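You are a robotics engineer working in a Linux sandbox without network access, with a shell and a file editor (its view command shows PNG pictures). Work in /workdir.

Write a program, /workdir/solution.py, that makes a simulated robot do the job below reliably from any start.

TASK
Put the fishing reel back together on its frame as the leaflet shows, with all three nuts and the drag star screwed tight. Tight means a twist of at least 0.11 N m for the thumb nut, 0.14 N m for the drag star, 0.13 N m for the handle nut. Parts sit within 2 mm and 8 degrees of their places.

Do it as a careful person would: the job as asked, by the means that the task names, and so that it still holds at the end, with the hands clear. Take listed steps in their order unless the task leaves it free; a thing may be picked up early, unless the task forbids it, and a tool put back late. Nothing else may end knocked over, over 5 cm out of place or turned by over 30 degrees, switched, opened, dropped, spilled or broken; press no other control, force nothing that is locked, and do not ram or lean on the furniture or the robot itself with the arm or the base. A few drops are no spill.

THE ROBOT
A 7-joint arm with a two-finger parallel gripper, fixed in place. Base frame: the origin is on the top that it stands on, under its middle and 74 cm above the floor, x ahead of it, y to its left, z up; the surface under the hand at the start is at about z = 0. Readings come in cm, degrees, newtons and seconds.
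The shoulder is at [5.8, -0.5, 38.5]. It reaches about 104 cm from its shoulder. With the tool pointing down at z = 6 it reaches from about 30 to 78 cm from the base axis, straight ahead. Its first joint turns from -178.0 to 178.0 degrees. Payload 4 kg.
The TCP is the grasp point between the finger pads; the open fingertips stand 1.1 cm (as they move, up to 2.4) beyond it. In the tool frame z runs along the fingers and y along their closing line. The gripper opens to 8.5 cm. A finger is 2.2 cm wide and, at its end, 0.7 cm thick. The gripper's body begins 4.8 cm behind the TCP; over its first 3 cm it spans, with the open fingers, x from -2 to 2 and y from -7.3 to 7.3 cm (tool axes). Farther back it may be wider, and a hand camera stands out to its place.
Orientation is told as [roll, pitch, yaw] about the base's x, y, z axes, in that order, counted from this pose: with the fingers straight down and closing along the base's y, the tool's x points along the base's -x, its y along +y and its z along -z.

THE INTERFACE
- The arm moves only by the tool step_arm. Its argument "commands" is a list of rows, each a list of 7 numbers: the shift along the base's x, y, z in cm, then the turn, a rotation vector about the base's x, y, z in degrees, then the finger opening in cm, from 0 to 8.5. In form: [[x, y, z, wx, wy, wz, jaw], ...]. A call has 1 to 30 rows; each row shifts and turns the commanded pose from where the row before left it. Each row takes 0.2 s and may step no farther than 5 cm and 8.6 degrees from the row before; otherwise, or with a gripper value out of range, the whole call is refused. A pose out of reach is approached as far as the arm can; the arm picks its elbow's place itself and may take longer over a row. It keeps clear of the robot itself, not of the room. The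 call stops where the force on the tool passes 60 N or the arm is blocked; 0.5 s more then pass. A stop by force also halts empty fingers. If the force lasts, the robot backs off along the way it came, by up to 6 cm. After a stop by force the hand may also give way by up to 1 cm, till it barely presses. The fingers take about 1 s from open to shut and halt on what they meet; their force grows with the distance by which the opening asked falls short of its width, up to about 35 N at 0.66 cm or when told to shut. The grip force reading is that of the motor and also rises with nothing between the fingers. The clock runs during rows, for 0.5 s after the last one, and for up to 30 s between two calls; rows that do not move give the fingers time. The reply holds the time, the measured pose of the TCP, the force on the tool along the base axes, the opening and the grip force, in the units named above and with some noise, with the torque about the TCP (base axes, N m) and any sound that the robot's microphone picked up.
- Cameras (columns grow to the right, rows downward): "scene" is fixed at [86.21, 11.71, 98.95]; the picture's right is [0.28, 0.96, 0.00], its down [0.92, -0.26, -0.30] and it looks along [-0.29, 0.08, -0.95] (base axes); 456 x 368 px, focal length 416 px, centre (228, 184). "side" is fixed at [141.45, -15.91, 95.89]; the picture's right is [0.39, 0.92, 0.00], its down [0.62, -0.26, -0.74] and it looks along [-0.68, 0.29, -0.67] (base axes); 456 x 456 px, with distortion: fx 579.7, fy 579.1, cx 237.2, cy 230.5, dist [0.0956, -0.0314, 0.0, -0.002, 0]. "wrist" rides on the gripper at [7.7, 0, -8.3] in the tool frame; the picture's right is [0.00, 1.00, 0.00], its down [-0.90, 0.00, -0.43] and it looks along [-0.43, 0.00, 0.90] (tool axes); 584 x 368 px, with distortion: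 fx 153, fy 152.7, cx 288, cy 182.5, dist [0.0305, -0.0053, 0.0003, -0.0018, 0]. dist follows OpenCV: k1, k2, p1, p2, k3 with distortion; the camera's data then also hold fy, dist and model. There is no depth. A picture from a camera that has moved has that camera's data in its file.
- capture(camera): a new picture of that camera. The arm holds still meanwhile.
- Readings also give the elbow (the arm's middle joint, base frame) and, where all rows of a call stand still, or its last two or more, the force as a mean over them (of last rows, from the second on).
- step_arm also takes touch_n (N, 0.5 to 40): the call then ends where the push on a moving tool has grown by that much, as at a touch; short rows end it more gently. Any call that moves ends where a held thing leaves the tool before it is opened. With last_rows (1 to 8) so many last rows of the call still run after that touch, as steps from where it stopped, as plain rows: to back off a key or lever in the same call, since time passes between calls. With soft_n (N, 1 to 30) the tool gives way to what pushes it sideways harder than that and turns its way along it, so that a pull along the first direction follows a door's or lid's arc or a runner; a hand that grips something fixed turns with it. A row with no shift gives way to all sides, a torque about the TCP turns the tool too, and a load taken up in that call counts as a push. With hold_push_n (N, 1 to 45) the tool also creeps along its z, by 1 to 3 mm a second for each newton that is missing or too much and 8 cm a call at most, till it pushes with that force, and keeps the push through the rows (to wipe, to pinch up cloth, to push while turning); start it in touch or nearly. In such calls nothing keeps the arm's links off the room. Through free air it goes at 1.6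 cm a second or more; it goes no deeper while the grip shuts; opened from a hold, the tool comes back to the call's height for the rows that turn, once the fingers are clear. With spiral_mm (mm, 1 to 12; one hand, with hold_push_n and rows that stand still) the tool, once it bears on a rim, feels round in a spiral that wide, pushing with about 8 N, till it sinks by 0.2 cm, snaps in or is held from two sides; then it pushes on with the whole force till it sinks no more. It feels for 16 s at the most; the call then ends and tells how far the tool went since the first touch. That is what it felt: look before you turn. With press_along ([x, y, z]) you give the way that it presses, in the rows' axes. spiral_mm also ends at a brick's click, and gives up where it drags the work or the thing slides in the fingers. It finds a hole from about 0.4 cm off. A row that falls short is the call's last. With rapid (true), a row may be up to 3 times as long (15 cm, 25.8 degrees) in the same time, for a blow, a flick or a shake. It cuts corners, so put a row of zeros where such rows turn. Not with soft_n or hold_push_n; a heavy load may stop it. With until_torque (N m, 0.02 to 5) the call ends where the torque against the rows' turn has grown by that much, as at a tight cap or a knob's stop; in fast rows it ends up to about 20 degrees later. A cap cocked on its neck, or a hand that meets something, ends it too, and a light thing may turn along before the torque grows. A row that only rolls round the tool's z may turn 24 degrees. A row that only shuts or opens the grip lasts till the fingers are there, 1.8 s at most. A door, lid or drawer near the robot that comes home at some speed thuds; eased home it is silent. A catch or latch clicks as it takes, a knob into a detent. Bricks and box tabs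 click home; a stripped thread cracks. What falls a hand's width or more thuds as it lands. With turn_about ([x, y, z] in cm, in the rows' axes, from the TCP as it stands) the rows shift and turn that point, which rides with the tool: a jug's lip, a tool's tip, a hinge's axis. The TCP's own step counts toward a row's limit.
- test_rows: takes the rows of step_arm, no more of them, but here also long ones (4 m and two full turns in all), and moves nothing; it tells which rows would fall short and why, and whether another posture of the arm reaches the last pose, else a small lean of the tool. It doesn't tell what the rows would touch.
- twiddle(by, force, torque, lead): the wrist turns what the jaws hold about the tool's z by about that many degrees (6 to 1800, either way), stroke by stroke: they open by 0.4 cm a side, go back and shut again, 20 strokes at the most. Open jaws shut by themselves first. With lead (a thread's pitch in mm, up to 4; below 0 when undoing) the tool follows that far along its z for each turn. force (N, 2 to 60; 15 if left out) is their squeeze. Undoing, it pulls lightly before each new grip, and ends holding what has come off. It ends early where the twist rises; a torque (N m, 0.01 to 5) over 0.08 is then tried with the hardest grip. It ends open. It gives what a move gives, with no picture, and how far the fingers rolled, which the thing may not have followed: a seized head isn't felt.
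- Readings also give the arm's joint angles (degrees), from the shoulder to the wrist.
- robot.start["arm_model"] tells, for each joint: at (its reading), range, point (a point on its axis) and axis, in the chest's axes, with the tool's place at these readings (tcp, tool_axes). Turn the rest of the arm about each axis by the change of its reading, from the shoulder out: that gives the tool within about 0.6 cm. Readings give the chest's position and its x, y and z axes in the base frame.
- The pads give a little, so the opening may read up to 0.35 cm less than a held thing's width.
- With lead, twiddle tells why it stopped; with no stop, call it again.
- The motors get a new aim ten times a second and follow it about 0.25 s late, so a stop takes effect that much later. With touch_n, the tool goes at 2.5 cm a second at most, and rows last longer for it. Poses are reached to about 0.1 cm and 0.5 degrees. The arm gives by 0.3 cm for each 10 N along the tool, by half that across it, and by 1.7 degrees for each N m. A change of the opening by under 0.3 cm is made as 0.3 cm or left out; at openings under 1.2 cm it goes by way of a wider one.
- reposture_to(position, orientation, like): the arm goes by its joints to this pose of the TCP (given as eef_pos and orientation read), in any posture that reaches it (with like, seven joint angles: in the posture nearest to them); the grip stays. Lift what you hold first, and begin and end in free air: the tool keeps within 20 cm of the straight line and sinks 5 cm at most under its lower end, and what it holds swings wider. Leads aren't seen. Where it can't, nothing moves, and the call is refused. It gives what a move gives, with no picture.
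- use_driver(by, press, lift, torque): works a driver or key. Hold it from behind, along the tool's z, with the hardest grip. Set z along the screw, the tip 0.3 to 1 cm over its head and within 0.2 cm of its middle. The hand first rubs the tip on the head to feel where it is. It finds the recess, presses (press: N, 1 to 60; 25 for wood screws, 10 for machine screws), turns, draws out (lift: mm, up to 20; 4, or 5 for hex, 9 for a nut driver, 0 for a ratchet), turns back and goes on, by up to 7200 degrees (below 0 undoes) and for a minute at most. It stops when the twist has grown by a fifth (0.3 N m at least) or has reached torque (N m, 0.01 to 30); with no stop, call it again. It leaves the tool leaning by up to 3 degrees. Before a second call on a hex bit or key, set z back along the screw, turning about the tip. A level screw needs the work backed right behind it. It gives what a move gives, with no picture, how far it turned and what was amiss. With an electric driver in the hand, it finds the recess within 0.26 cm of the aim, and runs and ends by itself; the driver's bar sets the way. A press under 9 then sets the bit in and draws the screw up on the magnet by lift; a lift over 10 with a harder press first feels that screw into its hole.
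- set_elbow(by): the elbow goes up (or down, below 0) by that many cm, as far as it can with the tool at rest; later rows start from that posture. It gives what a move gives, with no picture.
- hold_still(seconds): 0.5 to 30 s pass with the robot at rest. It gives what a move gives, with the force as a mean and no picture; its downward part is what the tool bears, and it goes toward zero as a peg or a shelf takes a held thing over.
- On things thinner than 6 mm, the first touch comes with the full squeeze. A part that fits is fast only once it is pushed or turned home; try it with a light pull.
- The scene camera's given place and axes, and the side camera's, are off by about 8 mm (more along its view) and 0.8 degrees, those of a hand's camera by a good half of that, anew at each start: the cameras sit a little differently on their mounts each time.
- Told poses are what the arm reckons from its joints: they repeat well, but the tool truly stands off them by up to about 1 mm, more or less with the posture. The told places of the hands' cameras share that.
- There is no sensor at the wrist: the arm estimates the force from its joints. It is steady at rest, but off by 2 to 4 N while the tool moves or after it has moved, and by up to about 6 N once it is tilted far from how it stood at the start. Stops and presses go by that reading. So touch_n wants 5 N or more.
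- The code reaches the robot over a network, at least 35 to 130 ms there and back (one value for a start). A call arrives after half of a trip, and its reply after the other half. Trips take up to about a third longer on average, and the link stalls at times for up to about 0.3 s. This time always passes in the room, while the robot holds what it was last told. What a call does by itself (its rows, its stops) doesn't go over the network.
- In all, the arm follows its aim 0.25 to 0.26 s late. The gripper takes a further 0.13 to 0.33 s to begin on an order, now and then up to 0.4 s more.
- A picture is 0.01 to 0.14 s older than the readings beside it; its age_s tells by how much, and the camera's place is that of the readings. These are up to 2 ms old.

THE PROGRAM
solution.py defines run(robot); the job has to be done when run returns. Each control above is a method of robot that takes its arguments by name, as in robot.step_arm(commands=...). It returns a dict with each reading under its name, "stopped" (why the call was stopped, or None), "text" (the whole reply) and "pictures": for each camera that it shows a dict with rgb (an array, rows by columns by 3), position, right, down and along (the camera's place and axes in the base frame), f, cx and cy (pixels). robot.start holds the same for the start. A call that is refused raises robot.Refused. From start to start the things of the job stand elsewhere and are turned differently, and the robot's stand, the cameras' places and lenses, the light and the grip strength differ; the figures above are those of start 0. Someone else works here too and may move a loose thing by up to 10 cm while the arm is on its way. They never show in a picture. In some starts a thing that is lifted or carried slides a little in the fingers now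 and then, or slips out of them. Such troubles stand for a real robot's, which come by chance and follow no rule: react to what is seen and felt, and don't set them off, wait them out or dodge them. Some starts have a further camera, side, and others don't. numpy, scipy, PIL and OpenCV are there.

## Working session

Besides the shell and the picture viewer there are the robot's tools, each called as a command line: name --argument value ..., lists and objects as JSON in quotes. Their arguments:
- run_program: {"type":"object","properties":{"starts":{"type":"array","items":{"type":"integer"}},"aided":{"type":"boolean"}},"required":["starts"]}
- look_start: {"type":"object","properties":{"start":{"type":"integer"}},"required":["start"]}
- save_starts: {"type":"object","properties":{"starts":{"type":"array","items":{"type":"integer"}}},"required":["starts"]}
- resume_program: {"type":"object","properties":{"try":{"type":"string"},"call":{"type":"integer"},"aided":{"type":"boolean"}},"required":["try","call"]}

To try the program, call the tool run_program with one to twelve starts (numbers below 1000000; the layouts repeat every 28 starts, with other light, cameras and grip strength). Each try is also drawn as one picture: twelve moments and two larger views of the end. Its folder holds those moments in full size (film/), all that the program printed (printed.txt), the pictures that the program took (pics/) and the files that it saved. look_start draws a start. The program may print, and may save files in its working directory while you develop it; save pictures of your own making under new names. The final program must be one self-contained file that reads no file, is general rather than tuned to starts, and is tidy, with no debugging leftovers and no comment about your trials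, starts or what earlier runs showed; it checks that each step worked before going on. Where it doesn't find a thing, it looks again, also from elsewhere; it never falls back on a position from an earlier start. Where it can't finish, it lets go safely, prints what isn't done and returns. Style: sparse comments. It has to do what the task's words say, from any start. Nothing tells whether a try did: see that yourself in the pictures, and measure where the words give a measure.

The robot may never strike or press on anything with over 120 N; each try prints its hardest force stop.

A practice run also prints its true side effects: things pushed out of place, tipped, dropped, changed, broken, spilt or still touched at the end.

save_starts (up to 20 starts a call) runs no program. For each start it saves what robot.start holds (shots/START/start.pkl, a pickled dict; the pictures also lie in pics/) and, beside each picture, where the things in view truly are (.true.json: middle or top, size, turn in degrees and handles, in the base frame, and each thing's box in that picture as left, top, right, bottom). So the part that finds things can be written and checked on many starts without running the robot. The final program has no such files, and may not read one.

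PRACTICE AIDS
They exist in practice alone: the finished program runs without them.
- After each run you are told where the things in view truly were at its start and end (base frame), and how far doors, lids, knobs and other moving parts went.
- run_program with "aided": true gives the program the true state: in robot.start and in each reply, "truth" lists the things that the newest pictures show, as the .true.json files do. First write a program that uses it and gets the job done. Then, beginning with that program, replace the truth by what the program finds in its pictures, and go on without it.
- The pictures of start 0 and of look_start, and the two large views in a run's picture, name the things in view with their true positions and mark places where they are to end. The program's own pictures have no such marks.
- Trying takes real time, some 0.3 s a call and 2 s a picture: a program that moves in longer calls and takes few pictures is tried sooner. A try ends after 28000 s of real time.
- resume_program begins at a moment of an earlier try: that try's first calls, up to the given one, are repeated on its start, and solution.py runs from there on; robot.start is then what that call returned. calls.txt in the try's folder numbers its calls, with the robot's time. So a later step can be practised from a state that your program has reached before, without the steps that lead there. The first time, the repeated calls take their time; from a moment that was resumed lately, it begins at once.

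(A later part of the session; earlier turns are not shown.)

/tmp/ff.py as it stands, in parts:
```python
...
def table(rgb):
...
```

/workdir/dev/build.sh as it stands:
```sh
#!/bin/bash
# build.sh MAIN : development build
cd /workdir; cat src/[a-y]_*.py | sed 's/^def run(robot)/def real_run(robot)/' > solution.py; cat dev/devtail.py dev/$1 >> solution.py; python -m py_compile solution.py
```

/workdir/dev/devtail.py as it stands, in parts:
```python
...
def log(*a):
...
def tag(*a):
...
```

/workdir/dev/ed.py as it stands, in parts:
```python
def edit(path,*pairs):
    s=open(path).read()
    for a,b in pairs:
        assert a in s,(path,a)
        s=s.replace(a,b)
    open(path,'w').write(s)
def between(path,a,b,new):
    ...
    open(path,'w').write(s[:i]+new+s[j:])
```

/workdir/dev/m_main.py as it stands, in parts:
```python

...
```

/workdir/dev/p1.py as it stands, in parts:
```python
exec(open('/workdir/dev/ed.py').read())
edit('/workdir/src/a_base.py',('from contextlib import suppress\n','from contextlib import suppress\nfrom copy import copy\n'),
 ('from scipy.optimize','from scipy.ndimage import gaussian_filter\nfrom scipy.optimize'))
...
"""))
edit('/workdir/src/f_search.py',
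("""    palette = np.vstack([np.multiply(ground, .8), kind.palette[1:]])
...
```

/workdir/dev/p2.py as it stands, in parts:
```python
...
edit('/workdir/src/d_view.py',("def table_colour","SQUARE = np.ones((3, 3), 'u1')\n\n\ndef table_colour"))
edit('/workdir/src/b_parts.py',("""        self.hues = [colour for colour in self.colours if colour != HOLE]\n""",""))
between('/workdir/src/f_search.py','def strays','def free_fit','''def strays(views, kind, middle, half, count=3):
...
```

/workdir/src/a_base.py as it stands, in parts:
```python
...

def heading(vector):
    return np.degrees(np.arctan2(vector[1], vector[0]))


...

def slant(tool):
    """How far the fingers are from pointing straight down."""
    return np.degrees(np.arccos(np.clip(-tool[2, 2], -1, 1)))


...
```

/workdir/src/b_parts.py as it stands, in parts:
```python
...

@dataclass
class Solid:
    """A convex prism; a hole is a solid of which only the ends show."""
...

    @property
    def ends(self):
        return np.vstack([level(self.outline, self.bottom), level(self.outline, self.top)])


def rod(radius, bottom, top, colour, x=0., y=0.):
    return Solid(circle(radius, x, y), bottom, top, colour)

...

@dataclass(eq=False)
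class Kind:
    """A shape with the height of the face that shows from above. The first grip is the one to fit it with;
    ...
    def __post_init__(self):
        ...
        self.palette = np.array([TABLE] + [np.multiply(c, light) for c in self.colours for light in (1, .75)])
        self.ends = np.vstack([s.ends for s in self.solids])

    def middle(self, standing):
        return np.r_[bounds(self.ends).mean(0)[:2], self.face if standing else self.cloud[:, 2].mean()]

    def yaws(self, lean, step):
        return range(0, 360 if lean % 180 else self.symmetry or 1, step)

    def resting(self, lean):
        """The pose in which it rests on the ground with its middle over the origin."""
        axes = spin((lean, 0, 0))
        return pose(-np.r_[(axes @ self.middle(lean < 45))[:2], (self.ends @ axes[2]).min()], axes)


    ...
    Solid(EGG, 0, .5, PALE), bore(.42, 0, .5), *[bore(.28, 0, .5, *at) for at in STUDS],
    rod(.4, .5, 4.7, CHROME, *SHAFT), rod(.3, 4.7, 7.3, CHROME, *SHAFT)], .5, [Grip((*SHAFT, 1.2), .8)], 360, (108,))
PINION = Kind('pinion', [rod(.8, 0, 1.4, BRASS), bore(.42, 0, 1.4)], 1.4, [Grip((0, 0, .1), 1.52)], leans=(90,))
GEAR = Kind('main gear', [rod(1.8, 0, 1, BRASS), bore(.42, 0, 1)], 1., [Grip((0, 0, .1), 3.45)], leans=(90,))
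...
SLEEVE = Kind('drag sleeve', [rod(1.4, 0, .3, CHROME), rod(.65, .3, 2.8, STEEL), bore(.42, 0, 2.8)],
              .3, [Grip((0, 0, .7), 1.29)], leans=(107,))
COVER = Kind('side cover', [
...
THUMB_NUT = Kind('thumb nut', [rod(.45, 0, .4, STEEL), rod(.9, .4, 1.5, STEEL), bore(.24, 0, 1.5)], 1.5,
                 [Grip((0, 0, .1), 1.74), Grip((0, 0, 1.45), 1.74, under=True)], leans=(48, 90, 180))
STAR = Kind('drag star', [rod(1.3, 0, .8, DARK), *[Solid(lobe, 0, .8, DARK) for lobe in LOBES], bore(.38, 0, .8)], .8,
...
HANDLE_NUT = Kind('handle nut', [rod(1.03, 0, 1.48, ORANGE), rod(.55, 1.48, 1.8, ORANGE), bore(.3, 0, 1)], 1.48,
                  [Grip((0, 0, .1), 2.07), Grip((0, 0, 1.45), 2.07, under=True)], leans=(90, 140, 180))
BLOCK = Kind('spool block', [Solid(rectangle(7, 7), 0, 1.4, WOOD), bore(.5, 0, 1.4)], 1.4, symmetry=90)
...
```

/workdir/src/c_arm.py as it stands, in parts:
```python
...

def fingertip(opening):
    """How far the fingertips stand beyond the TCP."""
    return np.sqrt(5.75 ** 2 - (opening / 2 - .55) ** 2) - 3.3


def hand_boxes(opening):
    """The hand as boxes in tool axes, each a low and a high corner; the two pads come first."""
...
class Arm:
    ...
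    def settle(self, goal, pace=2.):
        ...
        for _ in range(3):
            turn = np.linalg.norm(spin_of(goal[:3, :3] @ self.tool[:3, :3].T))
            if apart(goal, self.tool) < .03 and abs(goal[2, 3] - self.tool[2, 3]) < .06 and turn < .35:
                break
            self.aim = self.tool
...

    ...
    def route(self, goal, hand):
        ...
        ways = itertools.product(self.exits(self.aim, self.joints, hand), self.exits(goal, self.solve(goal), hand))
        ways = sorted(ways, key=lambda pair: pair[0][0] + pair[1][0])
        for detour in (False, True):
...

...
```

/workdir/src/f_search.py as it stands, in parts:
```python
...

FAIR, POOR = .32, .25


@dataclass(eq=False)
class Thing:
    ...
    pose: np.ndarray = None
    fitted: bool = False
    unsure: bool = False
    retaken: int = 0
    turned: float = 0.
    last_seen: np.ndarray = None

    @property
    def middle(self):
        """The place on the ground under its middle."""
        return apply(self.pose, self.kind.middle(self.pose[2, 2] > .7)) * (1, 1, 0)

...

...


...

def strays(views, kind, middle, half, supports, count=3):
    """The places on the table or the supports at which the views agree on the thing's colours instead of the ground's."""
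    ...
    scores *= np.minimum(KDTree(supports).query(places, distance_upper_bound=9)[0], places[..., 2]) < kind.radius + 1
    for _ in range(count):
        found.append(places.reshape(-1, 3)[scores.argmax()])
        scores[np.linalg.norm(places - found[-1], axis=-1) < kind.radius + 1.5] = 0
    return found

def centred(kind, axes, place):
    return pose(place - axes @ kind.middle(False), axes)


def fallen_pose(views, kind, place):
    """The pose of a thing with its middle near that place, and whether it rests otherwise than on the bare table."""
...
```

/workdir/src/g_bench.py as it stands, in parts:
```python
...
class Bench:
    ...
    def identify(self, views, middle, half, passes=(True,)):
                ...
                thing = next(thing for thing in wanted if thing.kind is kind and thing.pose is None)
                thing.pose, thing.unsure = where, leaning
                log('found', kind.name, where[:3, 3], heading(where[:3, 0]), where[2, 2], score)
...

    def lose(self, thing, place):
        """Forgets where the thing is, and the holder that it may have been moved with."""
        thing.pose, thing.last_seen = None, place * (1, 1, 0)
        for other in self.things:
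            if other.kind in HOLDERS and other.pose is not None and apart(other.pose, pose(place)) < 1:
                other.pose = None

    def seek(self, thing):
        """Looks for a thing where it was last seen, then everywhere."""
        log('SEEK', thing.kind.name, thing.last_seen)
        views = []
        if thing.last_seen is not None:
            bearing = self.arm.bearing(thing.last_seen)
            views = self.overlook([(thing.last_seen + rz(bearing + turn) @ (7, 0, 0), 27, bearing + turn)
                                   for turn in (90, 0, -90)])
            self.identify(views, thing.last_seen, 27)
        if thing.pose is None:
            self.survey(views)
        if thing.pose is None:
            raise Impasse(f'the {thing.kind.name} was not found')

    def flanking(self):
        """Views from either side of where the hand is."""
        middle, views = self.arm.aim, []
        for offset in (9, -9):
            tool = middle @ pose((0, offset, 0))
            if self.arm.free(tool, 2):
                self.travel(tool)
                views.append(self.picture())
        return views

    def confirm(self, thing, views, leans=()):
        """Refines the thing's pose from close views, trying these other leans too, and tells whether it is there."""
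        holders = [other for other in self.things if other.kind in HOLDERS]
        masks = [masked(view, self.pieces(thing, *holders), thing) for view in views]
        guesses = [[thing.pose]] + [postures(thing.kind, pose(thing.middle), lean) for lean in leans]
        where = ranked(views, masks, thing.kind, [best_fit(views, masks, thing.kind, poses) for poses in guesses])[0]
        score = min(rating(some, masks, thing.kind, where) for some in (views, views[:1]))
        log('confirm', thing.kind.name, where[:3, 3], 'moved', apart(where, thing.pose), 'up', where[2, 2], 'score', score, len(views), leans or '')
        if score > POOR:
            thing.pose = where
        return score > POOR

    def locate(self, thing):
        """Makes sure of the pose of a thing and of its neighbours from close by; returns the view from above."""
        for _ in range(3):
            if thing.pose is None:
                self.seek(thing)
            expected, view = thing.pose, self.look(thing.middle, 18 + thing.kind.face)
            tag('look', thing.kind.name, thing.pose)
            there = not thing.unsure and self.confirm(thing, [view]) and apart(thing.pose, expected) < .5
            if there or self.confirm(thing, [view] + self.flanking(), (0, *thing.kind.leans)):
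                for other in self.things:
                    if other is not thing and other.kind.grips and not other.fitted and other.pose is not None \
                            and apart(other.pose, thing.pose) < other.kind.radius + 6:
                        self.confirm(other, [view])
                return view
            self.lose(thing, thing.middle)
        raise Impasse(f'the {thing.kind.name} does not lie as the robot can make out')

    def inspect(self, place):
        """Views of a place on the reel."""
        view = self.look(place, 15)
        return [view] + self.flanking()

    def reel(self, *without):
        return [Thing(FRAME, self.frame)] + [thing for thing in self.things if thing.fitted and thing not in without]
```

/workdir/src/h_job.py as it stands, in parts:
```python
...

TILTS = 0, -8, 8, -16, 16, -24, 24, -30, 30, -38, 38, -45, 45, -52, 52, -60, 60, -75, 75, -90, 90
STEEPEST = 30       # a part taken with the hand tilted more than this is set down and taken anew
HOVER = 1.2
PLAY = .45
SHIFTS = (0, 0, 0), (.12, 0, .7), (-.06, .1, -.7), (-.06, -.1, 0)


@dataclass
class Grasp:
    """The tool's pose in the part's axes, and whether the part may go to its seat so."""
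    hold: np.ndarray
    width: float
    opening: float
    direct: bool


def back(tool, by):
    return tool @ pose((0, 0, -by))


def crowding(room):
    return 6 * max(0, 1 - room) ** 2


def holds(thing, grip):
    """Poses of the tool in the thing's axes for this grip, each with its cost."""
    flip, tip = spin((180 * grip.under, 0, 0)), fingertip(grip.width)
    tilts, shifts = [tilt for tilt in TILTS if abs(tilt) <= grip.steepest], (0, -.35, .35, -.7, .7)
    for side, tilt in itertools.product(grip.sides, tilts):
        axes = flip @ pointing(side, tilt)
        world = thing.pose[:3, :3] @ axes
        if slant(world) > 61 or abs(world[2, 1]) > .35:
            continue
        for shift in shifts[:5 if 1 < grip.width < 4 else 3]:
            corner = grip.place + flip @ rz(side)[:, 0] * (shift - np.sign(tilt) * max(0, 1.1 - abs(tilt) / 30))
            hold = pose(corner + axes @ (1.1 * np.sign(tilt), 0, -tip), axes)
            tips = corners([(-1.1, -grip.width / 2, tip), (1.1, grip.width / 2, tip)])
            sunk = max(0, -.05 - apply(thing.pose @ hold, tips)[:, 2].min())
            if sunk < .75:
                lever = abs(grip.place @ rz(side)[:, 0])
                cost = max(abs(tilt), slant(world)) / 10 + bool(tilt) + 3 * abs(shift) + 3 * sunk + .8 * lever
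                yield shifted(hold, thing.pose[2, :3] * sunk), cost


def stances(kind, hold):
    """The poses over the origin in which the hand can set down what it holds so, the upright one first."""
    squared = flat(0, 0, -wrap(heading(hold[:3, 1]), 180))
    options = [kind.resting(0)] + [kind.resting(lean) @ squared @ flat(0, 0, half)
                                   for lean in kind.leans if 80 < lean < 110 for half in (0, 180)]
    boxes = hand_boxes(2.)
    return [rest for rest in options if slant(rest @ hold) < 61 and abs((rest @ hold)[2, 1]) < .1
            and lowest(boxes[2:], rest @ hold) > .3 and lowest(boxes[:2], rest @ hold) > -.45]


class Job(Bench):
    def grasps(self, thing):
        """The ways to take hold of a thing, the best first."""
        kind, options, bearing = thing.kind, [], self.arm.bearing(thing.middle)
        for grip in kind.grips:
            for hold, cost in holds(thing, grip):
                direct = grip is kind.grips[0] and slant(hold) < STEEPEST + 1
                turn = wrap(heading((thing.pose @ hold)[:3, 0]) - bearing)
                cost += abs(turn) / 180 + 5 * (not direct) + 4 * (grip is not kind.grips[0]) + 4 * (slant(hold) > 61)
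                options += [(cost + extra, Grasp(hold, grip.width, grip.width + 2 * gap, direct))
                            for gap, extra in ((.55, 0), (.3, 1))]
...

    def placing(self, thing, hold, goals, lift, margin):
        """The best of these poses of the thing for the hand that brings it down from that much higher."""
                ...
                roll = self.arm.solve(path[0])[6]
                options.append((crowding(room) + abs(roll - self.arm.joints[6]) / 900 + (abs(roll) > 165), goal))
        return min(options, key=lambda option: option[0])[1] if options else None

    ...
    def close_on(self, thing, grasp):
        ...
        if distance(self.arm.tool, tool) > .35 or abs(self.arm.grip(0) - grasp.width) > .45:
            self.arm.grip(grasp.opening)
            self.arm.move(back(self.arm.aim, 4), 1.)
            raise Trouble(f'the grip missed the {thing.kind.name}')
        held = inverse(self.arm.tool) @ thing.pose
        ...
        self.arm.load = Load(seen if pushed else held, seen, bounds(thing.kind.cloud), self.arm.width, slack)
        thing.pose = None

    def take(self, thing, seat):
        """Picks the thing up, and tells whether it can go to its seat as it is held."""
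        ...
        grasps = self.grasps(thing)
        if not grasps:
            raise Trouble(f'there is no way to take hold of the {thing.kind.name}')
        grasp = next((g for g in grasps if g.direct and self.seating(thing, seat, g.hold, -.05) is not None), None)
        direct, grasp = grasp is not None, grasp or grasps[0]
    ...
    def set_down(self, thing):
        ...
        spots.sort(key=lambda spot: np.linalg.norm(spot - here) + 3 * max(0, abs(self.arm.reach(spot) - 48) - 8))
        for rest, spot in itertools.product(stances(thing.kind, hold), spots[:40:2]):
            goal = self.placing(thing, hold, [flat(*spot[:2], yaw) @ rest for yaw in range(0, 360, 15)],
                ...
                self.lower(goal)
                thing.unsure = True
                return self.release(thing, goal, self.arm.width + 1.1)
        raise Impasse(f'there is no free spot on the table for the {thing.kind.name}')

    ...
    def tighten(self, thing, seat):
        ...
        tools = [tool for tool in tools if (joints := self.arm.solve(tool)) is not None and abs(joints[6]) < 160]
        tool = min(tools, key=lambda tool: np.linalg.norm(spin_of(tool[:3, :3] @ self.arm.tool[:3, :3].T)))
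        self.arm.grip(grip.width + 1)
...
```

```bash
cd /workdir; grep -h "HANDLE" runs/01[5-8]_*/log.txt | awk '{print $(NF-1), $NF}' | tr '\n' ';'; echo; cat > dev/p6.py <<'EOF'
exec(open('/workdir/dev/ed.py').read())
between('/workdir/src/f_search.py','def fallen_pose',None,'''def fallen_pose(views, kind, place, priors):
    """The pose of a thing with its middle near that place, and whether it is askew: at none of the priors and not
    resting on the bare table."""
    masks, anyhow = in_sight(views, place[2]), SLIDES + RISE + TIPS + TURN

    def merit(where):
        return max(0, gain(views, masks, kind, where)) * rating(views, masks, kind, where) * (1 + .05 * where[2, 2])

    def refined(guesses, moves):
        guesses = ranked(views, masks, kind, guesses)
        for keep, blurs, stride in ((16, (3, 3, 2.5, 2, 1.5), .3 * kind.radius + .2), (5, (1.5, 1.5, 1.2, 1, 1), .6),
                                    (2, (BLUR,) * 6, .4)):
            guesses = sorted((fit(views, kind, guess, moves, blurs, masks, stride, ring=blurs[0] + 2)
                              for guess in guesses[:keep]), key=merit, reverse=True)
        return guesses[0]

    rests = [flat(*place[:2], yaw) @ kind.resting(lean) for lean in (0, *kind.leans) for yaw in kind.yaws(lean, 30)]
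    grounded = refined(priors + rests, SLIDES + TURN)
    perched = refined([centred(kind, rest[:3, :3], place) for rest in rests], SLIDES + RISE + TURN)
    tumbled = [centred(kind, axes, place) for axes in Rotation.random(40 + kind.symmetry, random_state=0).as_matrix()]
    rough = max(refined([grounded, perched], anyhow), refined(tumbled, anyhow), key=merit)
    leaning = refined([centred(kind, rough[:3, :3] @ rz(turn) @ ry(flip), kind.centre(rough))
                       for turn in kind.yaws(0, 45) for flip in (0, 180)], anyhow)
    best = np.argmax([1.12 * merit(grounded), 1.05 * merit(perched), merit(leaning)])
    log('fallen', kind.name, place, *[(kind.centre(w), round(lean_of(w)), round(merit(w))) for w in (grounded, perched, leaning)], best)
    return (grounded, perched, leaning)[best], best > 0
''')
edit('/workdir/src/f_search.py',
("""    fitted: bool = False
    unsure: bool = False
    retaken: int = 0
    turned: float = 0.
    last_seen: np.ndarray = None
""","""    fitted: bool = False
    doubt: int = SURE
    askew: bool = False
    retaken: int = 0
    turned: float = 0.
    last_seen: np.ndarray = None
    misses: tuple = ()      # tool poses with which it was not got hold of
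    duds: tuple = ()        # places at which it only seemed to be
"""),
("FAIR, POOR = .32, .25\n","FAIR, POOR = .32, .25\nSURE, TIPPED, FALLEN = range(3)     # a thing stands as it was seen, may have tipped over, or may lie anyhow\n"),
("""    @property
    def cloud(self):""","""    @property
    def footing(self):
        \"\"\"The height of what it lies on.\"\"\"
        return max(0, self.cloud[:, 2].min()) if self.askew else 0.

    @property
    def cloud(self):"""),
("""def centred(kind, axes, place):
    return pose(place - axes @ kind.middle(False), axes)
""","""def centred(kind, axes, place):
    return pose(place - kind.centre(pose(axes=axes)), axes)
"""))
edit('/workdir/src/a_base.py',("def slant(tool):","def lean_of(where):\n    return np.degrees(np.arccos(np.clip(where[2, 2], -1, 1)))\n\n\ndef slant(tool):"),
("    return np.degrees(np.arccos(np.clip(-tool[2, 2], -1, 1)))\n","    return 180 - lean_of(tool)\n"),
("def heading(vector)","def turn_between(a, b):\n    return np.linalg.norm(spin_of(a[:3, :3] @ b[:3, :3].T))\n\n\ndef heading(vector)"))
between('/workdir/src/b_parts.py','@dataclass\nclass Grip','@dataclass(eq=False)\nclass Kind','''TILTS = 0, -8, 8, -16, 16, -24, 24, -30, 30, -38, 38, -45, 45, -52, 52, -60, 60, -75, 75, -90, 90


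def fingertip(opening):
    """How far the fingertips stand beyond the TCP."""
    return np.sqrt(5.75 ** 2 - (opening / 2 - .55) ** 2) - 3.3


@dataclass
class Grip:
    """Where the fingertips go in the part's axes, the headings that the hand may have there, how far it may tilt,
    and whether it comes from the part's underside."""
    place: tuple
    width: float
    sides: tuple = range(0, 360, 15)
    steepest: float = 90.
    under: bool = False

    def holds(self):
        """Poses of the tool in the part's axes, each with its cost."""
        flip, shifts = spin((180 * self.under, 0, 0)), (0, -.35, .35, -.7, .7)[:5 if 1 < self.width < 4 else 3]
        for side, tilt, shift in itertools.product(self.sides, TILTS, shifts):
            if abs(tilt) <= self.steepest:
                axes, ahead = flip @ pointing(side, tilt), rz(side)[:, 0]
                beyond = shift + np.sign(tilt) * np.interp(abs(tilt), (0, 33, 45, 90), (-1.1, 0, 0, .6))
                tcp = self.place + flip @ ahead * beyond + axes @ (1.1 * np.sign(tilt), 0, -fingertip(self.width))
                yield pose(tcp, axes), abs(tilt), bool(tilt) + 3 * abs(shift) + .8 * abs(self.place @ ahead)


class EndGrip(Grip):
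    """A grip on the two ends of a part that lies on its side."""

    def holds(self):
        for side, half in itertools.product(self.sides, (0, 180)):
            axes = rz(side) @ spin((90, 0, 0)) @ rz(half)
            yield pose(self.place + axes[:, 2] * (.6 - fingertip(self.width)), axes), 0, 3


''')
edit('/workdir/src/c_arm.py',('''def fingertip(opening):
    """How far the fingertips stand beyond the TCP."""
    return np.sqrt(5.75 ** 2 - (opening / 2 - .55) ** 2) - 3.3


''',''),("key=lambda pair: pair[0][0] + pair[1][0])","key=lambda pair: pair[0][0] + 2 * pair[1][0])"),
("""            turn = np.linalg.norm(spin_of(goal[:3, :3] @ self.tool[:3, :3].T))
            if apart(goal, self.tool) < .03 and abs(goal[2, 3] - self.tool[2, 3]) < .06 and turn < .35:
""","""            rise = goal[2, 3] - self.tool[2, 3]
            if apart(goal, self.tool) < .03 and abs(rise) < .06 and turn_between(goal, self.tool) < .35:
"""))
edit('/workdir/src/b_parts.py',
("""    def yaws(self""","""    def centre(self, where):
        return apply(where, self.middle(False))

    def yaws(self"""),
("""        self.ends = np.vstack([s.ends for s in self.solids])
""","""        self.ends = np.vstack([s.ends for s in self.solids])
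        self.topples = heading((self.cloud[:, 2].mean(), self.solids[0].outline[:, 1].max()))
"""),
("""    def resting(self, lean):
        \"\"\"The pose in which it rests on the ground with its middle over the origin.\"\"\"
        axes = spin((lean, 0, 0))
        return pose(-np.r_[(axes @ self.middle(lean < 45))[:2], (self.ends @ axes[2]).min()], axes)
""","""    def grounded(self, axes):
        \"\"\"The pose with these axes in which it touches the ground and has its middle over the origin.\"\"\"
        return pose(-np.r_[(axes @ self.middle(axes[2, 2] > .7))[:2], (self.ends @ axes[2]).min()], axes)

    def resting(self, lean):
        return self.grounded(spin((lean, 0, 0)))
"""),
("[Grip((0, 0, .1), 1.52)], leans=(90,))","\n              [Grip((0, 0, .1), 1.52), EndGrip((0, 0, .7), 1.4)], leans=(90,))".replace("\n","\n",1)),
("1.4, \n","1.4,\n"),
("[Grip((0, 0, .7), 1.29)], leans","[Grip((0, 0, .7), 1.29), EndGrip((0, 0, 1.4), 2.8)], leans"),
("[Grip((0, 0, .1), 1.74), Grip((0, 0, 1.45), 1.74, under=True)], leans","[Grip((0, 0, .1), 1.74), Grip((0, 0, 1.45), 1.74, under=True), EndGrip((0, 0, .75), 1.5)],\n                 leans"),
("[Grip((0, 0, .1), 2.07), Grip((0, 0, 1.45), 2.07, under=True)], leans","[Grip((0, 0, .1), 2.07), Grip((0, 0, 1.45), 2.07, under=True), EndGrip((0, 0, .9), 1.8)],\n                  leans"))

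# bench
between('/workdir/src/g_bench.py','    def lose(self','    def flanking','''    def lose(self, thing, place):
        """Forgets where the thing is, and the holder that it may have been moved with."""
        thing.pose, thing.last_seen = None, place * (1, 1, 0)
        for other in self.things:
            if other.kind in HOLDERS and other.pose is not None and apart(other.pose, pose(place)) < 1:
                other.pose = None

    def backed(self, views, thing):
        return [view.against(self.known(thing)) for view in views]

    def strays(self, thing, views, middle, half):
        supports = [other.cloud for other in self.known(thing) if other.kind not in (STAND, LEAFLET)]
        return strays(views, thing.kind, middle, half, np.vstack(supports))

    def leads(self, thing):
        """Poses at which a lost thing may be: round where it was last seen, round the reel, then anywhere."""
        views, middle = [], self.frame[:3, 3]
        for place, half in ((thing.last_seen, 27), (middle, 27), (middle, 66)):
            if place is None:
                continue
            log('SEEK', thing.kind.name, place, half)
            thing.pose = None
            if half < 30:
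                sides = self.arm.bearing(place) + np.array([90, 0, -90])
                views += self.overlook([(place + rz(side) @ (7, 0, 0), 27, side) for side in sides])
                self.identify(views, place, half)
            else:
                self.survey(views)
            if thing.pose is not None:
                yield thing.pose
            for spot in self.strays(thing, self.backed(views, thing), place, half):
                thing.doubt, thing.askew = FALLEN, True
                yield centred(thing.kind, np.eye(3), spot)

''')
between('/workdir/src/g_bench.py','    def confirm(self','    def inspect','''    def confirm(self, thing, views, leans=()):
        """Refines the thing's pose from close views, trying these other leans too, and tells whether it is there."""
        if thing.askew:
            views = self.backed(views, thing)
            masks = in_sight(views, thing.kind.centre(thing.pose)[2])
        else:
            holders = [other for other in self.things if other.kind in HOLDERS]
            masks = [masked(view, self.pieces(thing, *holders), thing) for view in views]
        guesses = [[thing.pose]] + [postures(thing.kind, pose(thing.middle), lean) for lean in leans]
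        where = ranked(views, masks, thing.kind, [best_fit(views, masks, thing.kind, poses) for poses in guesses])[0]
        score = min(rating(some, masks, thing.kind, where) for some in (views, views[:1]))
        log('confirm', thing.kind.name, where[:3, 3], 'moved', apart(where, thing.pose), 'up', where[2, 2], 'score', score, len(views), leans or '')
        if score > (FAIR if thing.askew else POOR):
            thing.pose = where
        return thing.pose is where

    def examine(self, thing):
        """Makes sure of a thing's pose from close by; returns the view from above, or None if it is not there."""
        expected, view = thing.pose, self.look(thing.middle + thing.footing * UP, 18 + thing.kind.face)
        tag('look', thing.kind.name, thing.pose)
        if thing.doubt == SURE and self.confirm(thing, [view]) and apart(thing.pose, expected) < .5:
            return view
        views = [view] + self.flanking()
        if thing.doubt == FALLEN:
            backed, priors = self.backed(views, thing), [] if thing.askew else [thing.pose]
            for place in self.strays(thing, backed, thing.middle, thing.kind.radius + 2)[:1]:
                thing.pose, thing.askew = fallen_pose(backed, thing.kind, place, priors)
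        return view if self.confirm(thing, views, () if thing.askew else (0, *thing.kind.leans)) else None

    def locate(self, thing):
        """Finds a thing, brings its neighbours up to date and returns the view from above."""
        for duds in (thing.duds, ()):
            for guess in itertools.chain([thing.pose], self.leads(thing)):
                thing.pose, view = guess, None
                if guess is not None and all(apart(pose(thing.middle), pose(dud)) > 2 for dud in duds):
                    with suppress(Trouble):
                        view = self.examine(thing)
                if view:
                    for other in self.known(thing):
                        if other.kind.grips and not other.fitted and apart(other.pose, thing.pose) < other.kind.radius + 6:
                            self.confirm(other, [view])
                    return view
                if guess is not None and not thing.askew:
                    self.lose(thing, thing.middle)
            thing.pose = None
        raise Impasse(f'the {thing.kind.name} was not found')

''')
edit('/workdir/src/g_bench.py',("thing.pose, thing.unsure = where, leaning","thing.pose, thing.askew, thing.doubt = where, False, max(thing.doubt, TIPPED if leaning else SURE)"))
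edit('/workdir/src/f_search.py',("""    for _ in range(count):
        found.append(places.reshape(-1, 3)[scores.argmax()])
""","""    while len(found) < count and scores.max() > .04:
        log('stray', kind.name, places.reshape(-1, 3)[scores.argmax()], scores.max())
        found.append(places.reshape(-1, 3)[scores.argmax()])
"""),("supports, count=3):","supports, count=2):"))

# job
edit('/workdir/src/h_job.py',("TILTS = 0, -8, 8, -16, 16, -24, 24, -30, 30, -38, 38, -45, 45, -52, 52, -60, 60, -75, 75, -90, 90\n",""))
between('/workdir/src/h_job.py','def holds(thing','    def placing','''def holds(thing, grip):
    """The grip's poses of the tool that suit the way in which the thing lies, each with its cost."""
    tip, footing = fingertip(grip.width), thing.footing
    tips = corners([(-1.1, -grip.width / 2, tip), (1.1, grip.width / 2, tip)])
    for hold, tilt, cost in grip.holds():
        tool = thing.pose @ hold
        sunk = max(0, footing - .05 - apply(tool, tips)[:, 2].min())
        if slant(tool) < 61 and abs(tool[2, 1]) < .35 and sunk < .75:
            yield shifted(hold, thing.pose[2, :3] * sunk), cost + max(tilt, slant(tool)) / 10 + 3 * sunk + 10 * abs(tool[2, 1])


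def stances(kind, hold):
    """The poses over the origin in which the hand can let go of what it holds so, with their costs, the best first:
    upright, or so nearly that it rights itself, else on its side."""
    boxes, options = hand_boxes(2.), []
    for axes in [np.eye(3)] + [pointing(0, tilt) @ hold[:3, :3].T for tilt in TILTS]:
        rest = kind.grounded(axes)
        tool, lean = rest @ hold, lean_of(rest)
        if slant(tool) < 61 and abs(tool[2, 1]) < .1 and lowest(boxes[2:], tool) > .3 and lowest(boxes[:2], tool) > -.45:
            lying = 4 + min(abs(lean - other) for other in (0, *kind.leans) if other in range(80, 110) or not other) / 20
            options.append((2 * lean / kind.topples if lean < kind.topples / 2 else lying, rest))
    return sorted(options, key=lambda option: option[0])


class Job(Bench):
    def grasps(self, thing):
        """The ways to take hold of a thing, the best first."""
        kind, options, bearing = thing.kind, [], self.arm.bearing(thing.middle)
        for grip in kind.grips:
            for hold, cost in holds(thing, grip):
                tool, direct = thing.pose @ hold, grip is kind.grips[0] and slant(hold) < STEEPEST + 1
                cost += abs(wrap(heading(tool[:3, 0]) - bearing)) / 180 + 5 * (not direct) + 4 * (grip is not kind.grips[0])
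                cost += 4 * (slant(hold) > 61) + 3 * sum(turn_between(tool, miss) < 25 for miss in thing.misses)
                options += [(cost + extra, Grasp(hold, grip.width, grip.width + 2 * gap, direct and not thing.askew))
                            for gap, extra in ((.55, 0), (.3, 1))]
        others, good = self.obstacles(thing), []
        nearby = others[np.linalg.norm(others - thing.middle, axis=1) < 40]
        for cost, grasp in sorted(options, key=lambda option: option[0]):
            if len(good) > 11 and cost > sorted(good)[11][0] or good and cost > min(good)[0] + 3:
                break
            path = [back(thing.pose @ grasp.hold, by) for by in (0, 1.5, 3, 4.5)]
            if all(self.arm.free(tool, .12, opening=grasp.opening, obstacles=nearby) for tool in path[::3]):
                room = min(self.arm.clearance(tool, grasp.opening, obstacles=nearby) for tool in path)
                rests = stances(kind, grasp.hold)
                if room > .12 and rests and self.arm.clearance(path[0], grasp.opening, obstacles=thing.cloud) > .05:
                    good.append((cost + crowding(room) + rests[0][0], len(good), grasp))
        return [grasp for *_, grasp in sorted(good)]

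''')
edit('/workdir/src/h_job.py',
("""                options.append((crowding(room) + abs(roll - self.arm.joints[6]) / 900 + (abs(roll) > 165), goal))
""","""                away = goal[:3, 2] @ rz(self.arm.bearing(goal[:3, 3]))[:, 0]      # lying, it is best taken from behind
                options.append((crowding(room) + abs(roll - self.arm.joints[6]) / 900 + (abs(roll) > 165) + away / 2, goal))
"""),
("""        thing.pose = None

    def take""","""        thing.pose, thing.askew, thing.misses, thing.duds = None, False, (), ()

    def take"""),
("""        if not grasps:
            raise Trouble""","""        if not grasps:
            thing.misses += (thing.pose,)
            raise Trouble"""),
("""        self.arm.grip(grasp.opening)
        self.travel(back(thing.pose @ grasp.hold, 4.5))
        expected""","""        thing.misses += (thing.pose @ grasp.hold,)
        self.arm.grip(grasp.opening)
        self.travel(back(thing.pose @ grasp.hold, 4.5))
        expected"""),
("for rest, spot in itertools.product(stances(thing.kind, hold), spots[:40:2]):","for (_, rest), spot in itertools.product(stances(thing.kind, hold)[:4], spots[:40:2]):"),
("""                thing.unsure = True
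                return self.release(thing, goal, self.arm.width + 1.1)
""","""                thing.doubt, leans = TIPPED, (0, *thing.kind.leans)
                lean = 0 if lean_of(goal) < thing.kind.topples else min(leans, key=lambda lean: abs(lean - lean_of(goal)))
                return self.release(thing, goal, self.arm.width + 1.1)
"""),
("key=lambda tool: np.linalg.norm(spin_of(tool[:3, :3] @ self.arm.tool[:3, :3].T)))","key=lambda tool: turn_between(tool, self.arm.tool))"),
)
EOF
echo
```

```text
1.082 0.286;0.749 0.356;1.086 0.327;0.362 0.284;0.436 0.292;0.701 0.302;-0.462 0.375;0.458 0.32;-0.005 0.339;0.109 0.299;-0.368 0.287;
```

```bash
cd /workdir; python - <<'EOF'
s=open('dev/p6.py').read()
i=s.index("    def locate(self, thing):"); j=s.index("''')",i)
s=s[:i]+'''    def locate(self, thing):
        """Finds a thing, brings its neighbours up to date and returns the view from above."""
        view = thing.pose is not None and self.examine(thing)
        if not view and thing.pose is not None:
            self.lose(thing, thing.middle)
        fresh = (lead for lead in self.leads(thing) if all(apart(lead, dud) > 2 for dud in thing.duds))
        leads = itertools.chain(fresh, self.leads(thing))
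        while not view:
            thing.pose = next(leads, None)
            if thing.pose is None:
                raise Impasse(f'the {thing.kind.name} was not found')
            with suppress(Trouble):
                view = self.examine(thing)
        for other in self.known(thing):
            if other.kind.grips and not other.fitted and apart(other.pose, thing.pose) < other.kind.radius + 6:
                self.confirm(other, [view])
        return view

'''+s[j:]
s=s.replace('''                thing.doubt, leans = TIPPED, (0, *thing.kind.leans)
                lean = 0 if lean_of(goal) < thing.kind.topples else min(leans, key=lambda lean: abs(lean - lean_of(goal)))
''','''                if lean_of(goal) < thing.kind.topples:
                    goal = flat(*spot[:2], heading(goal[:3, 0])) @ thing.kind.resting(0)
                thing.doubt = TIPPED
''').replace("if other in range(80, 110) or not other)","if other < 110)").replace("# places at which it only seemed to be","# poses in which it only seemed to be there")
s+='''
between('/workdir/src/h_job.py','            except Slip:\\n                log(','    def withdraw',"""            except Slip:
                log('SLIP', thing.kind.name, self.arm.tool[:3, 3])
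                self.lose(thing, self.arm.tool[:3, 3])
                thing.doubt = FALLEN
            except (Trouble, self.robot.Refused) as trouble:
                log('TROUBLE', trouble)
                thing.doubt, reason = FALLEN if len(thing.misses) > 1 else max(thing.doubt, TIPPED), trouble
                if len(thing.misses) == 4 and thing.pose is not None:
                    thing.duds += (thing.pose,)
                    self.lose(thing, thing.middle)
        raise Impasse(reason)

    def check_handle(self):
        handle = next(thing for thing in self.things if thing.kind is HANDLE)
        views = self.inspect(handle.pose[:3, 3])
        guesses = [fit(views[:1], HANDLE, handle.pose @ flat(0, 0, turn), TURN) for turn in range(-90, 90, 15)]
        where = ranked(views, [view.clear for view in views], HANDLE, guesses)[0]
        log('HANDLE', turn_between(where, handle.pose))
        if abs(wrap(heading(where[:3, 0]) - heading(self.frame[:3, 0]), 180)) > 8:
            raise Impasse('the handle does not lie along the frame')

""")
'''
open('dev/p6.py','w').write(s)
EOF
python dev/p6.py; dev/build.sh m_main.py; python -m pyflakes solution.py 2>/dev/null | head; grep -n "unsure" src/*.py; grep -n "PINION = " -A2 src/b_parts.py; cat dev/t_lying.py | head -50
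```

```text
148:PINION = Kind('pinion', [rod(.8, 0, 1.4, BRASS), bore(.42, 0, 1.4)], 1.4,
149-              [Grip((0, 0, .1), 1.52), EndGrip((0, 0, .7), 1.4)], leans=(90,))
150-GEAR = Kind('main gear', [rod(1.8, 0, 1, BRASS), bore(.42, 0, 1)], 1., [Grip((0, 0, .1), 3.45)], leans=(90,))
exec(open('/workdir/dev/load.py').read())
items=[]
for d in D14:
    r=Run(d)
    for i in r.tagged('lying'):
        x=r.rec[i]; g=x['tags'][0]; ts=[t for t in x['truth'] if t['name']==g[1]]
        if not ts: continue
        t=min(ts,key=lambda t:np.linalg.norm(np.array(t['centre'][:2])-g[2][:2,3]))
        if t['tilt']>5 and t['centre'][2]>0: items.append((g[1],t['tilt'],d,i,t))
items.sort(key=lambda x:x[:2]); ims=[]
for n,tilt,d,i,t in items:
    r=Run(d); v=r.view(i); c=v.project(np.array(t['centre'])); half=max(16,KINDS[n].radius*v.scale(np.array(t['centre']))*1.6)
    im=zoom(v,c,half,90/half)[0][:179,:179].copy(); cv2.putText(im,f'{n.split()[-1]} {tilt} {d[9:]}:{i}',(2,12),0,.42,(0,255,255),1); ims.append(im)
cv2.imwrite('pics/m.png',tile(ims,7))
```

```bash
cd /workdir; cat > dev/t_chain.py <<'EOF'
exec(open('/workdir/dev/load.py').read())
def log(*a): pass
import collections
part=int(sys.argv[1]); rng=np.random.default_rng(part)
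class F:
    def __init__(s,st): s.start=st
runs=['015_start0','015_start1','015_start10','015_start11','015_start12','015_start19','015_start20','015_start25'][part::2]
res=collections.defaultdict(list)
for p in runs:
    r=Run(p); job=Job(F(r.start)); job.frame=r.x['frame']; job.leaflet=r.x['leaflet']
    for kind in (SPOOL,PLATE,PINION,GEAR,SLEEVE,THUMB_NUT,STAR,HANDLE,HANDLE_NUT):
        thing=next(t for t in job.things if t.kind is kind); seat=next(s for s in SEATS if s.kind is kind)
        for lean in kind.leans:
            thing.pose=None; others=job.obstacles()
            while True:
                at=apply(job.frame,(rng.uniform(-42,42),rng.uniform(-25,22),0)); thing.pose=flat(*at[:2],rng.uniform(0,360))@kind.resting(lean)
                if KDTree(others).query(thing.cloud)[0].min()>.8 and 22<job.arm.reach(at)<78 and apply(inverse(job.leaflet),at)[1]<-10 and np.linalg.norm(at-job.frame[:3,3])>11: break
            seq='r%d '%job.arm.reach(at)
            for step in range(5):
                gs=job.grasps(thing)
                if not gs: seq+='NONE'; break
                if any(g.direct and job.seating(thing,seat,g.hold,-.05) is not None for g in gs): seq+='D'; break
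                g=gs[0]; keep=thing.pose; thing.pose=None
                spot=apply(job.frame,(0,-16,0)); spot=job.arm.shoulder*(1,1,0)+rz(job.arm.bearing(spot)-25)@(48,0,0); goal=None
                for _,rest in stances(kind,g.hold)[:4]:
                    goal=job.placing(thing,g.hold,[flat(*spot[:2],y)@rest for y in range(0,360,15)],3,.05)
                    if goal is not None: break
                if goal is None: seq+='NOSPOT'; break
                seq+='%s%d/%d>%d '%('e' if abs(g.hold[2,1])>.9 else '',slant(keep@g.hold),slant(goal@g.hold),lean_of(goal))
                l=0 if lean_of(goal)<kind.topples else min((0,*kind.leans),key=lambda l:abs(l-lean_of(goal)))
                if kind is SPOOL and l==0: l=19
                thing.pose=flat(*spot[:2],heading(goal[:3,2])+90 if l else 0)@kind.resting(l)
            res[kind.name,lean].append(seq); thing.pose=None
for k,v in res.items(): print(k[0][-6:],k[1],' | '.join(v))
EOF
export OMP_NUM_THREADS=1 OPENBLAS_NUM_THREADS=1; time (python dev/t_chain.py 0 > /tmp/a0 2>&1 & python dev/t_chain.py 1 > /tmp/a1 2>&1; wait); cat /tmp/a0 /tmp/a1 | sort -s -k1,2
```

```text
 plate 108 r74 56/45>7 D | r27 48/59>0 D | r71 NONE | r34 56/45>7 D
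 plate 108 r56 NONE | r30 56/45>7 D | r66 56/45>7 D | r40 50/52>8 D
 spool 19 r57 D | r52 D | r73 D | r22 D
 spool 19 r22 D | r74 D | r37 D | r57 D
 spool 90 r42 33/59>0 D | r56 0/0>90 33/59>0 D | r37 D | r24 NONE
 spool 90 r75 15/0>90 D | r24 NONE | r29 45/45>0 D | r37 33/59>0 D
g star 90 r62 30/45>14 D | r23 NONE | r28 0/0>90 30/45>14 D | r29 45/45>0 D
g star 90 r31 45/45>0 D | r37 45/45>0 D | r68 45/45>0 D | r52 30/59>0 D
handle 90 r44 45/45>0 D | r24 38/52>0 D | r76 NONE | r66 38/52>0 D
handle 90 r69 0/0>90 40/45>7 D | r76 14/0>90 45/45>0 D | r32 0/0>90 45/45>0 D | r28 0/0>90 30/45>14 D
le nut 90 r50 D | r61 45/45>0 D | r71 e0/38>90 38/45>7 D | r25 38/52>0 D
le nut 140 r32 16/52>104 45/45>0 D | r40 10/37>112 D | r65 16/52>104 38/45>7 D | r49 16/52>104 e0/38>90 0/0>90 0/0>90 0/0>90 
le nut 180 r70 0/59>120 16/52>104 45/45>0 D | r57 0/59>120 16/52>104 45/45>0 D | r55 0/59>120 16/45>111 D | r47 0/60>119 22/52>104 e0/38>90 0/0>90 0/0>90 
le nut 90 r70 D | r46 e0/38>90 30/45>14 D | r45 33/59>0 D | r58 D
le nut 140 r22 17/52>104 e0/38>90 30/45>14 D | r66 16/52>104 D | r62 16/52>104 D | r37 16/52>104 D
le nut 180 r68 0/52>128 16/45>111 e14/38>90 30/45>14 D | r71 0/59>119 16/52>104 D | r68 0/59>120 16/52>104 D | r76 8/45>126 16/45>111 D
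mb nut 48 r58 D | r62 D | r70 D | r25 D
mb nut 90 r63 33/59>0 D | r67 e0/38>90 30/45>14 D | r54 45/45>0 D | r46 38/52>0 D
mb nut 180 r68 0/59>120 45/45>0 D | r57 0/59>120 45/45>0 D | r76 7/44>127 30/45>14 D | r61 0/59>120 30/59>0 D
mb nut 48 r39 D | r77 D | r65 D | r67 D
mb nut 90 r44 33/52>8 D | r29 38/52>0 D | r64 D | r50 D
mb nut 180 r25 16/52>112 e0/38>90 30/45>14 D | r66 0/59>120 45/45>0 D | r28 8/52>119 D | r62 0/59>120 38/52>0 D
n gear 90 r36 D | r32 0/59>30 D | r64 38/52>0 D | r66 D
n gear 90 r52 45/45>0 D | r36 14/45>30 D | r37 D | r33 D
pinion 90 r47 38/52>0 D | r76 D | r52 45/45>0 D | r61 30/45>14 D
pinion 90 r30 38/52>0 D | r42 45/45>0 D | r59 D | r76 45/45>0 D
sleeve 107 r37 47/59>0 D | r67 54/45>7 D | r56 32/45>30 D | r56 47/45>14 D
sleeve 107 r50 32/45>30 D | r48 47/45>14 D | r57 17/59>30 D | r30 49/45>14 D
real	2m27.230s
user	4m22.598s
sys	0m0.451s
```

```bash
cd /workdir; cat > /tmp/t.py <<'EOF'
exec(open('/workdir/dev/load.py').read())
class F:
    def __init__(s,st): s.start=st
r=Run('015_start0'); job=Job(F(r.start)); arm=job.arm
for b in (-20,40):
  for tilt in (52,-45):
    print('bearing',b,'tilt',tilt)
    for reach in (40,48,56,62):
        p=arm.shoulder*(1,1,0)+rz(b)@(reach,0,2)
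        print(reach,''.join('#' if arm.free(pose(p,pointing(b+h+180*(tilt<0),tilt)),-1,opening=2.5) and arm.free(back(pose(p,pointing(b+h+180*(tilt<0),tilt)),8),.5,opening=2.5) else '.' for h in range(-180,180,15)))
EOF
python /tmp/t.py
```

```text
bearing -20 tilt 52
40 ..#####..#.....#..#####.
48 ....####.##...##.####...
56 .....###############....
62 ......#############.....
bearing -20 tilt -45
40 ##########.....#########
48 ...######.#...#.######..
56 .....#####.....#####....
62 ......#####...#####.....
bearing 40 tilt 52
40 ..#####..#.....#..#####.
48 ....####.##...##.####...
56 .....###############....
62 ......#############.....
bearing 40 tilt -45
40 ##########.....#########
48 ...######.#...#.######..
56 .....#####.....#####....
62 ......#####...#####.....
```

```bash
cd /workdir; python - <<'EOF'
exec(open('/workdir/dev/ed.py').read())
edit('/workdir/src/h_job.py',("""                away = goal[:3, 2] @ rz(self.arm.bearing(goal[:3, 3]))[:, 0]      # lying, it is best taken from behind
""","""                along = abs(goal[:3, 2] @ rz(self.arm.bearing(goal[:3, 3]))[:, 0])      # best laid across the arm
"""),(" + away / 2, goal))"," + along, goal))"))
edit('/workdir/src/b_parts.py',(".5, [Grip((*SHAFT, 1.2), .8)], 360, (108,))",".5,\n    [Grip((*SHAFT, 1.2), .8), EndGrip((0, 3.4, .25), .5, (-15, 0, 15))], 360, (108,))"))
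EOF
export OMP_NUM_THREADS=1 OPENBLAS_NUM_THREADS=1; (python dev/t_chain.py 0 > /tmp/a0 2>&1 & python dev/t_chain.py 1 > /tmp/a1 2>&1; wait); cat /tmp/a0 /tmp/a1 | sort -s -k1,2 | grep -E "plate|nut 1|handle"; dev/build.sh m_main.py
```

```text
 plate 108 r74 56/45>7 D | r27 48/59>0 D | r71 NONE | r34 56/45>7 D
 plate 108 r56 e18/0>90 33/59>15 D | r30 56/45>7 D | r66 56/45>7 D | r40 50/52>8 D
handle 90 r44 45/45>0 D | r24 38/52>0 D | r76 NONE | r66 38/52>0 D
handle 90 r69 0/0>90 45/45>0 D | r76 14/0>90 45/45>0 D | r32 0/0>90 45/45>0 D | r28 0/0>90 45/45>0 D
le nut 140 r32 16/52>104 D | r40 10/37>112 D | r65 16/52>104 D | r49 16/52>104 46/45>0 D
le nut 180 r70 0/59>120 16/52>104 D | r57 0/59>120 16/52>104 D | r55 0/59>120 16/52>104 D | r47 0/60>119 22/52>104 46/45>0 D
le nut 140 r22 17/52>104 e0/38>90 30/45>14 D | r66 16/52>104 D | r62 16/52>104 D | r37 16/52>104 D
le nut 180 r68 0/52>128 16/45>111 e0/38>90 30/45>14 D | r71 0/59>120 16/52>104 D | r68 0/59>120 16/52>104 D | r76 8/45>126 16/52>104 D
mb nut 180 r68 0/59>120 D | r57 0/59>120 D | r76 7/44>127 D | r61 0/59>120 30/59>0 D
mb nut 180 r25 16/52>112 e0/38>90 30/45>14 D | r66 0/59>120 D | r28 8/52>119 D | r62 0/59>120 D
```

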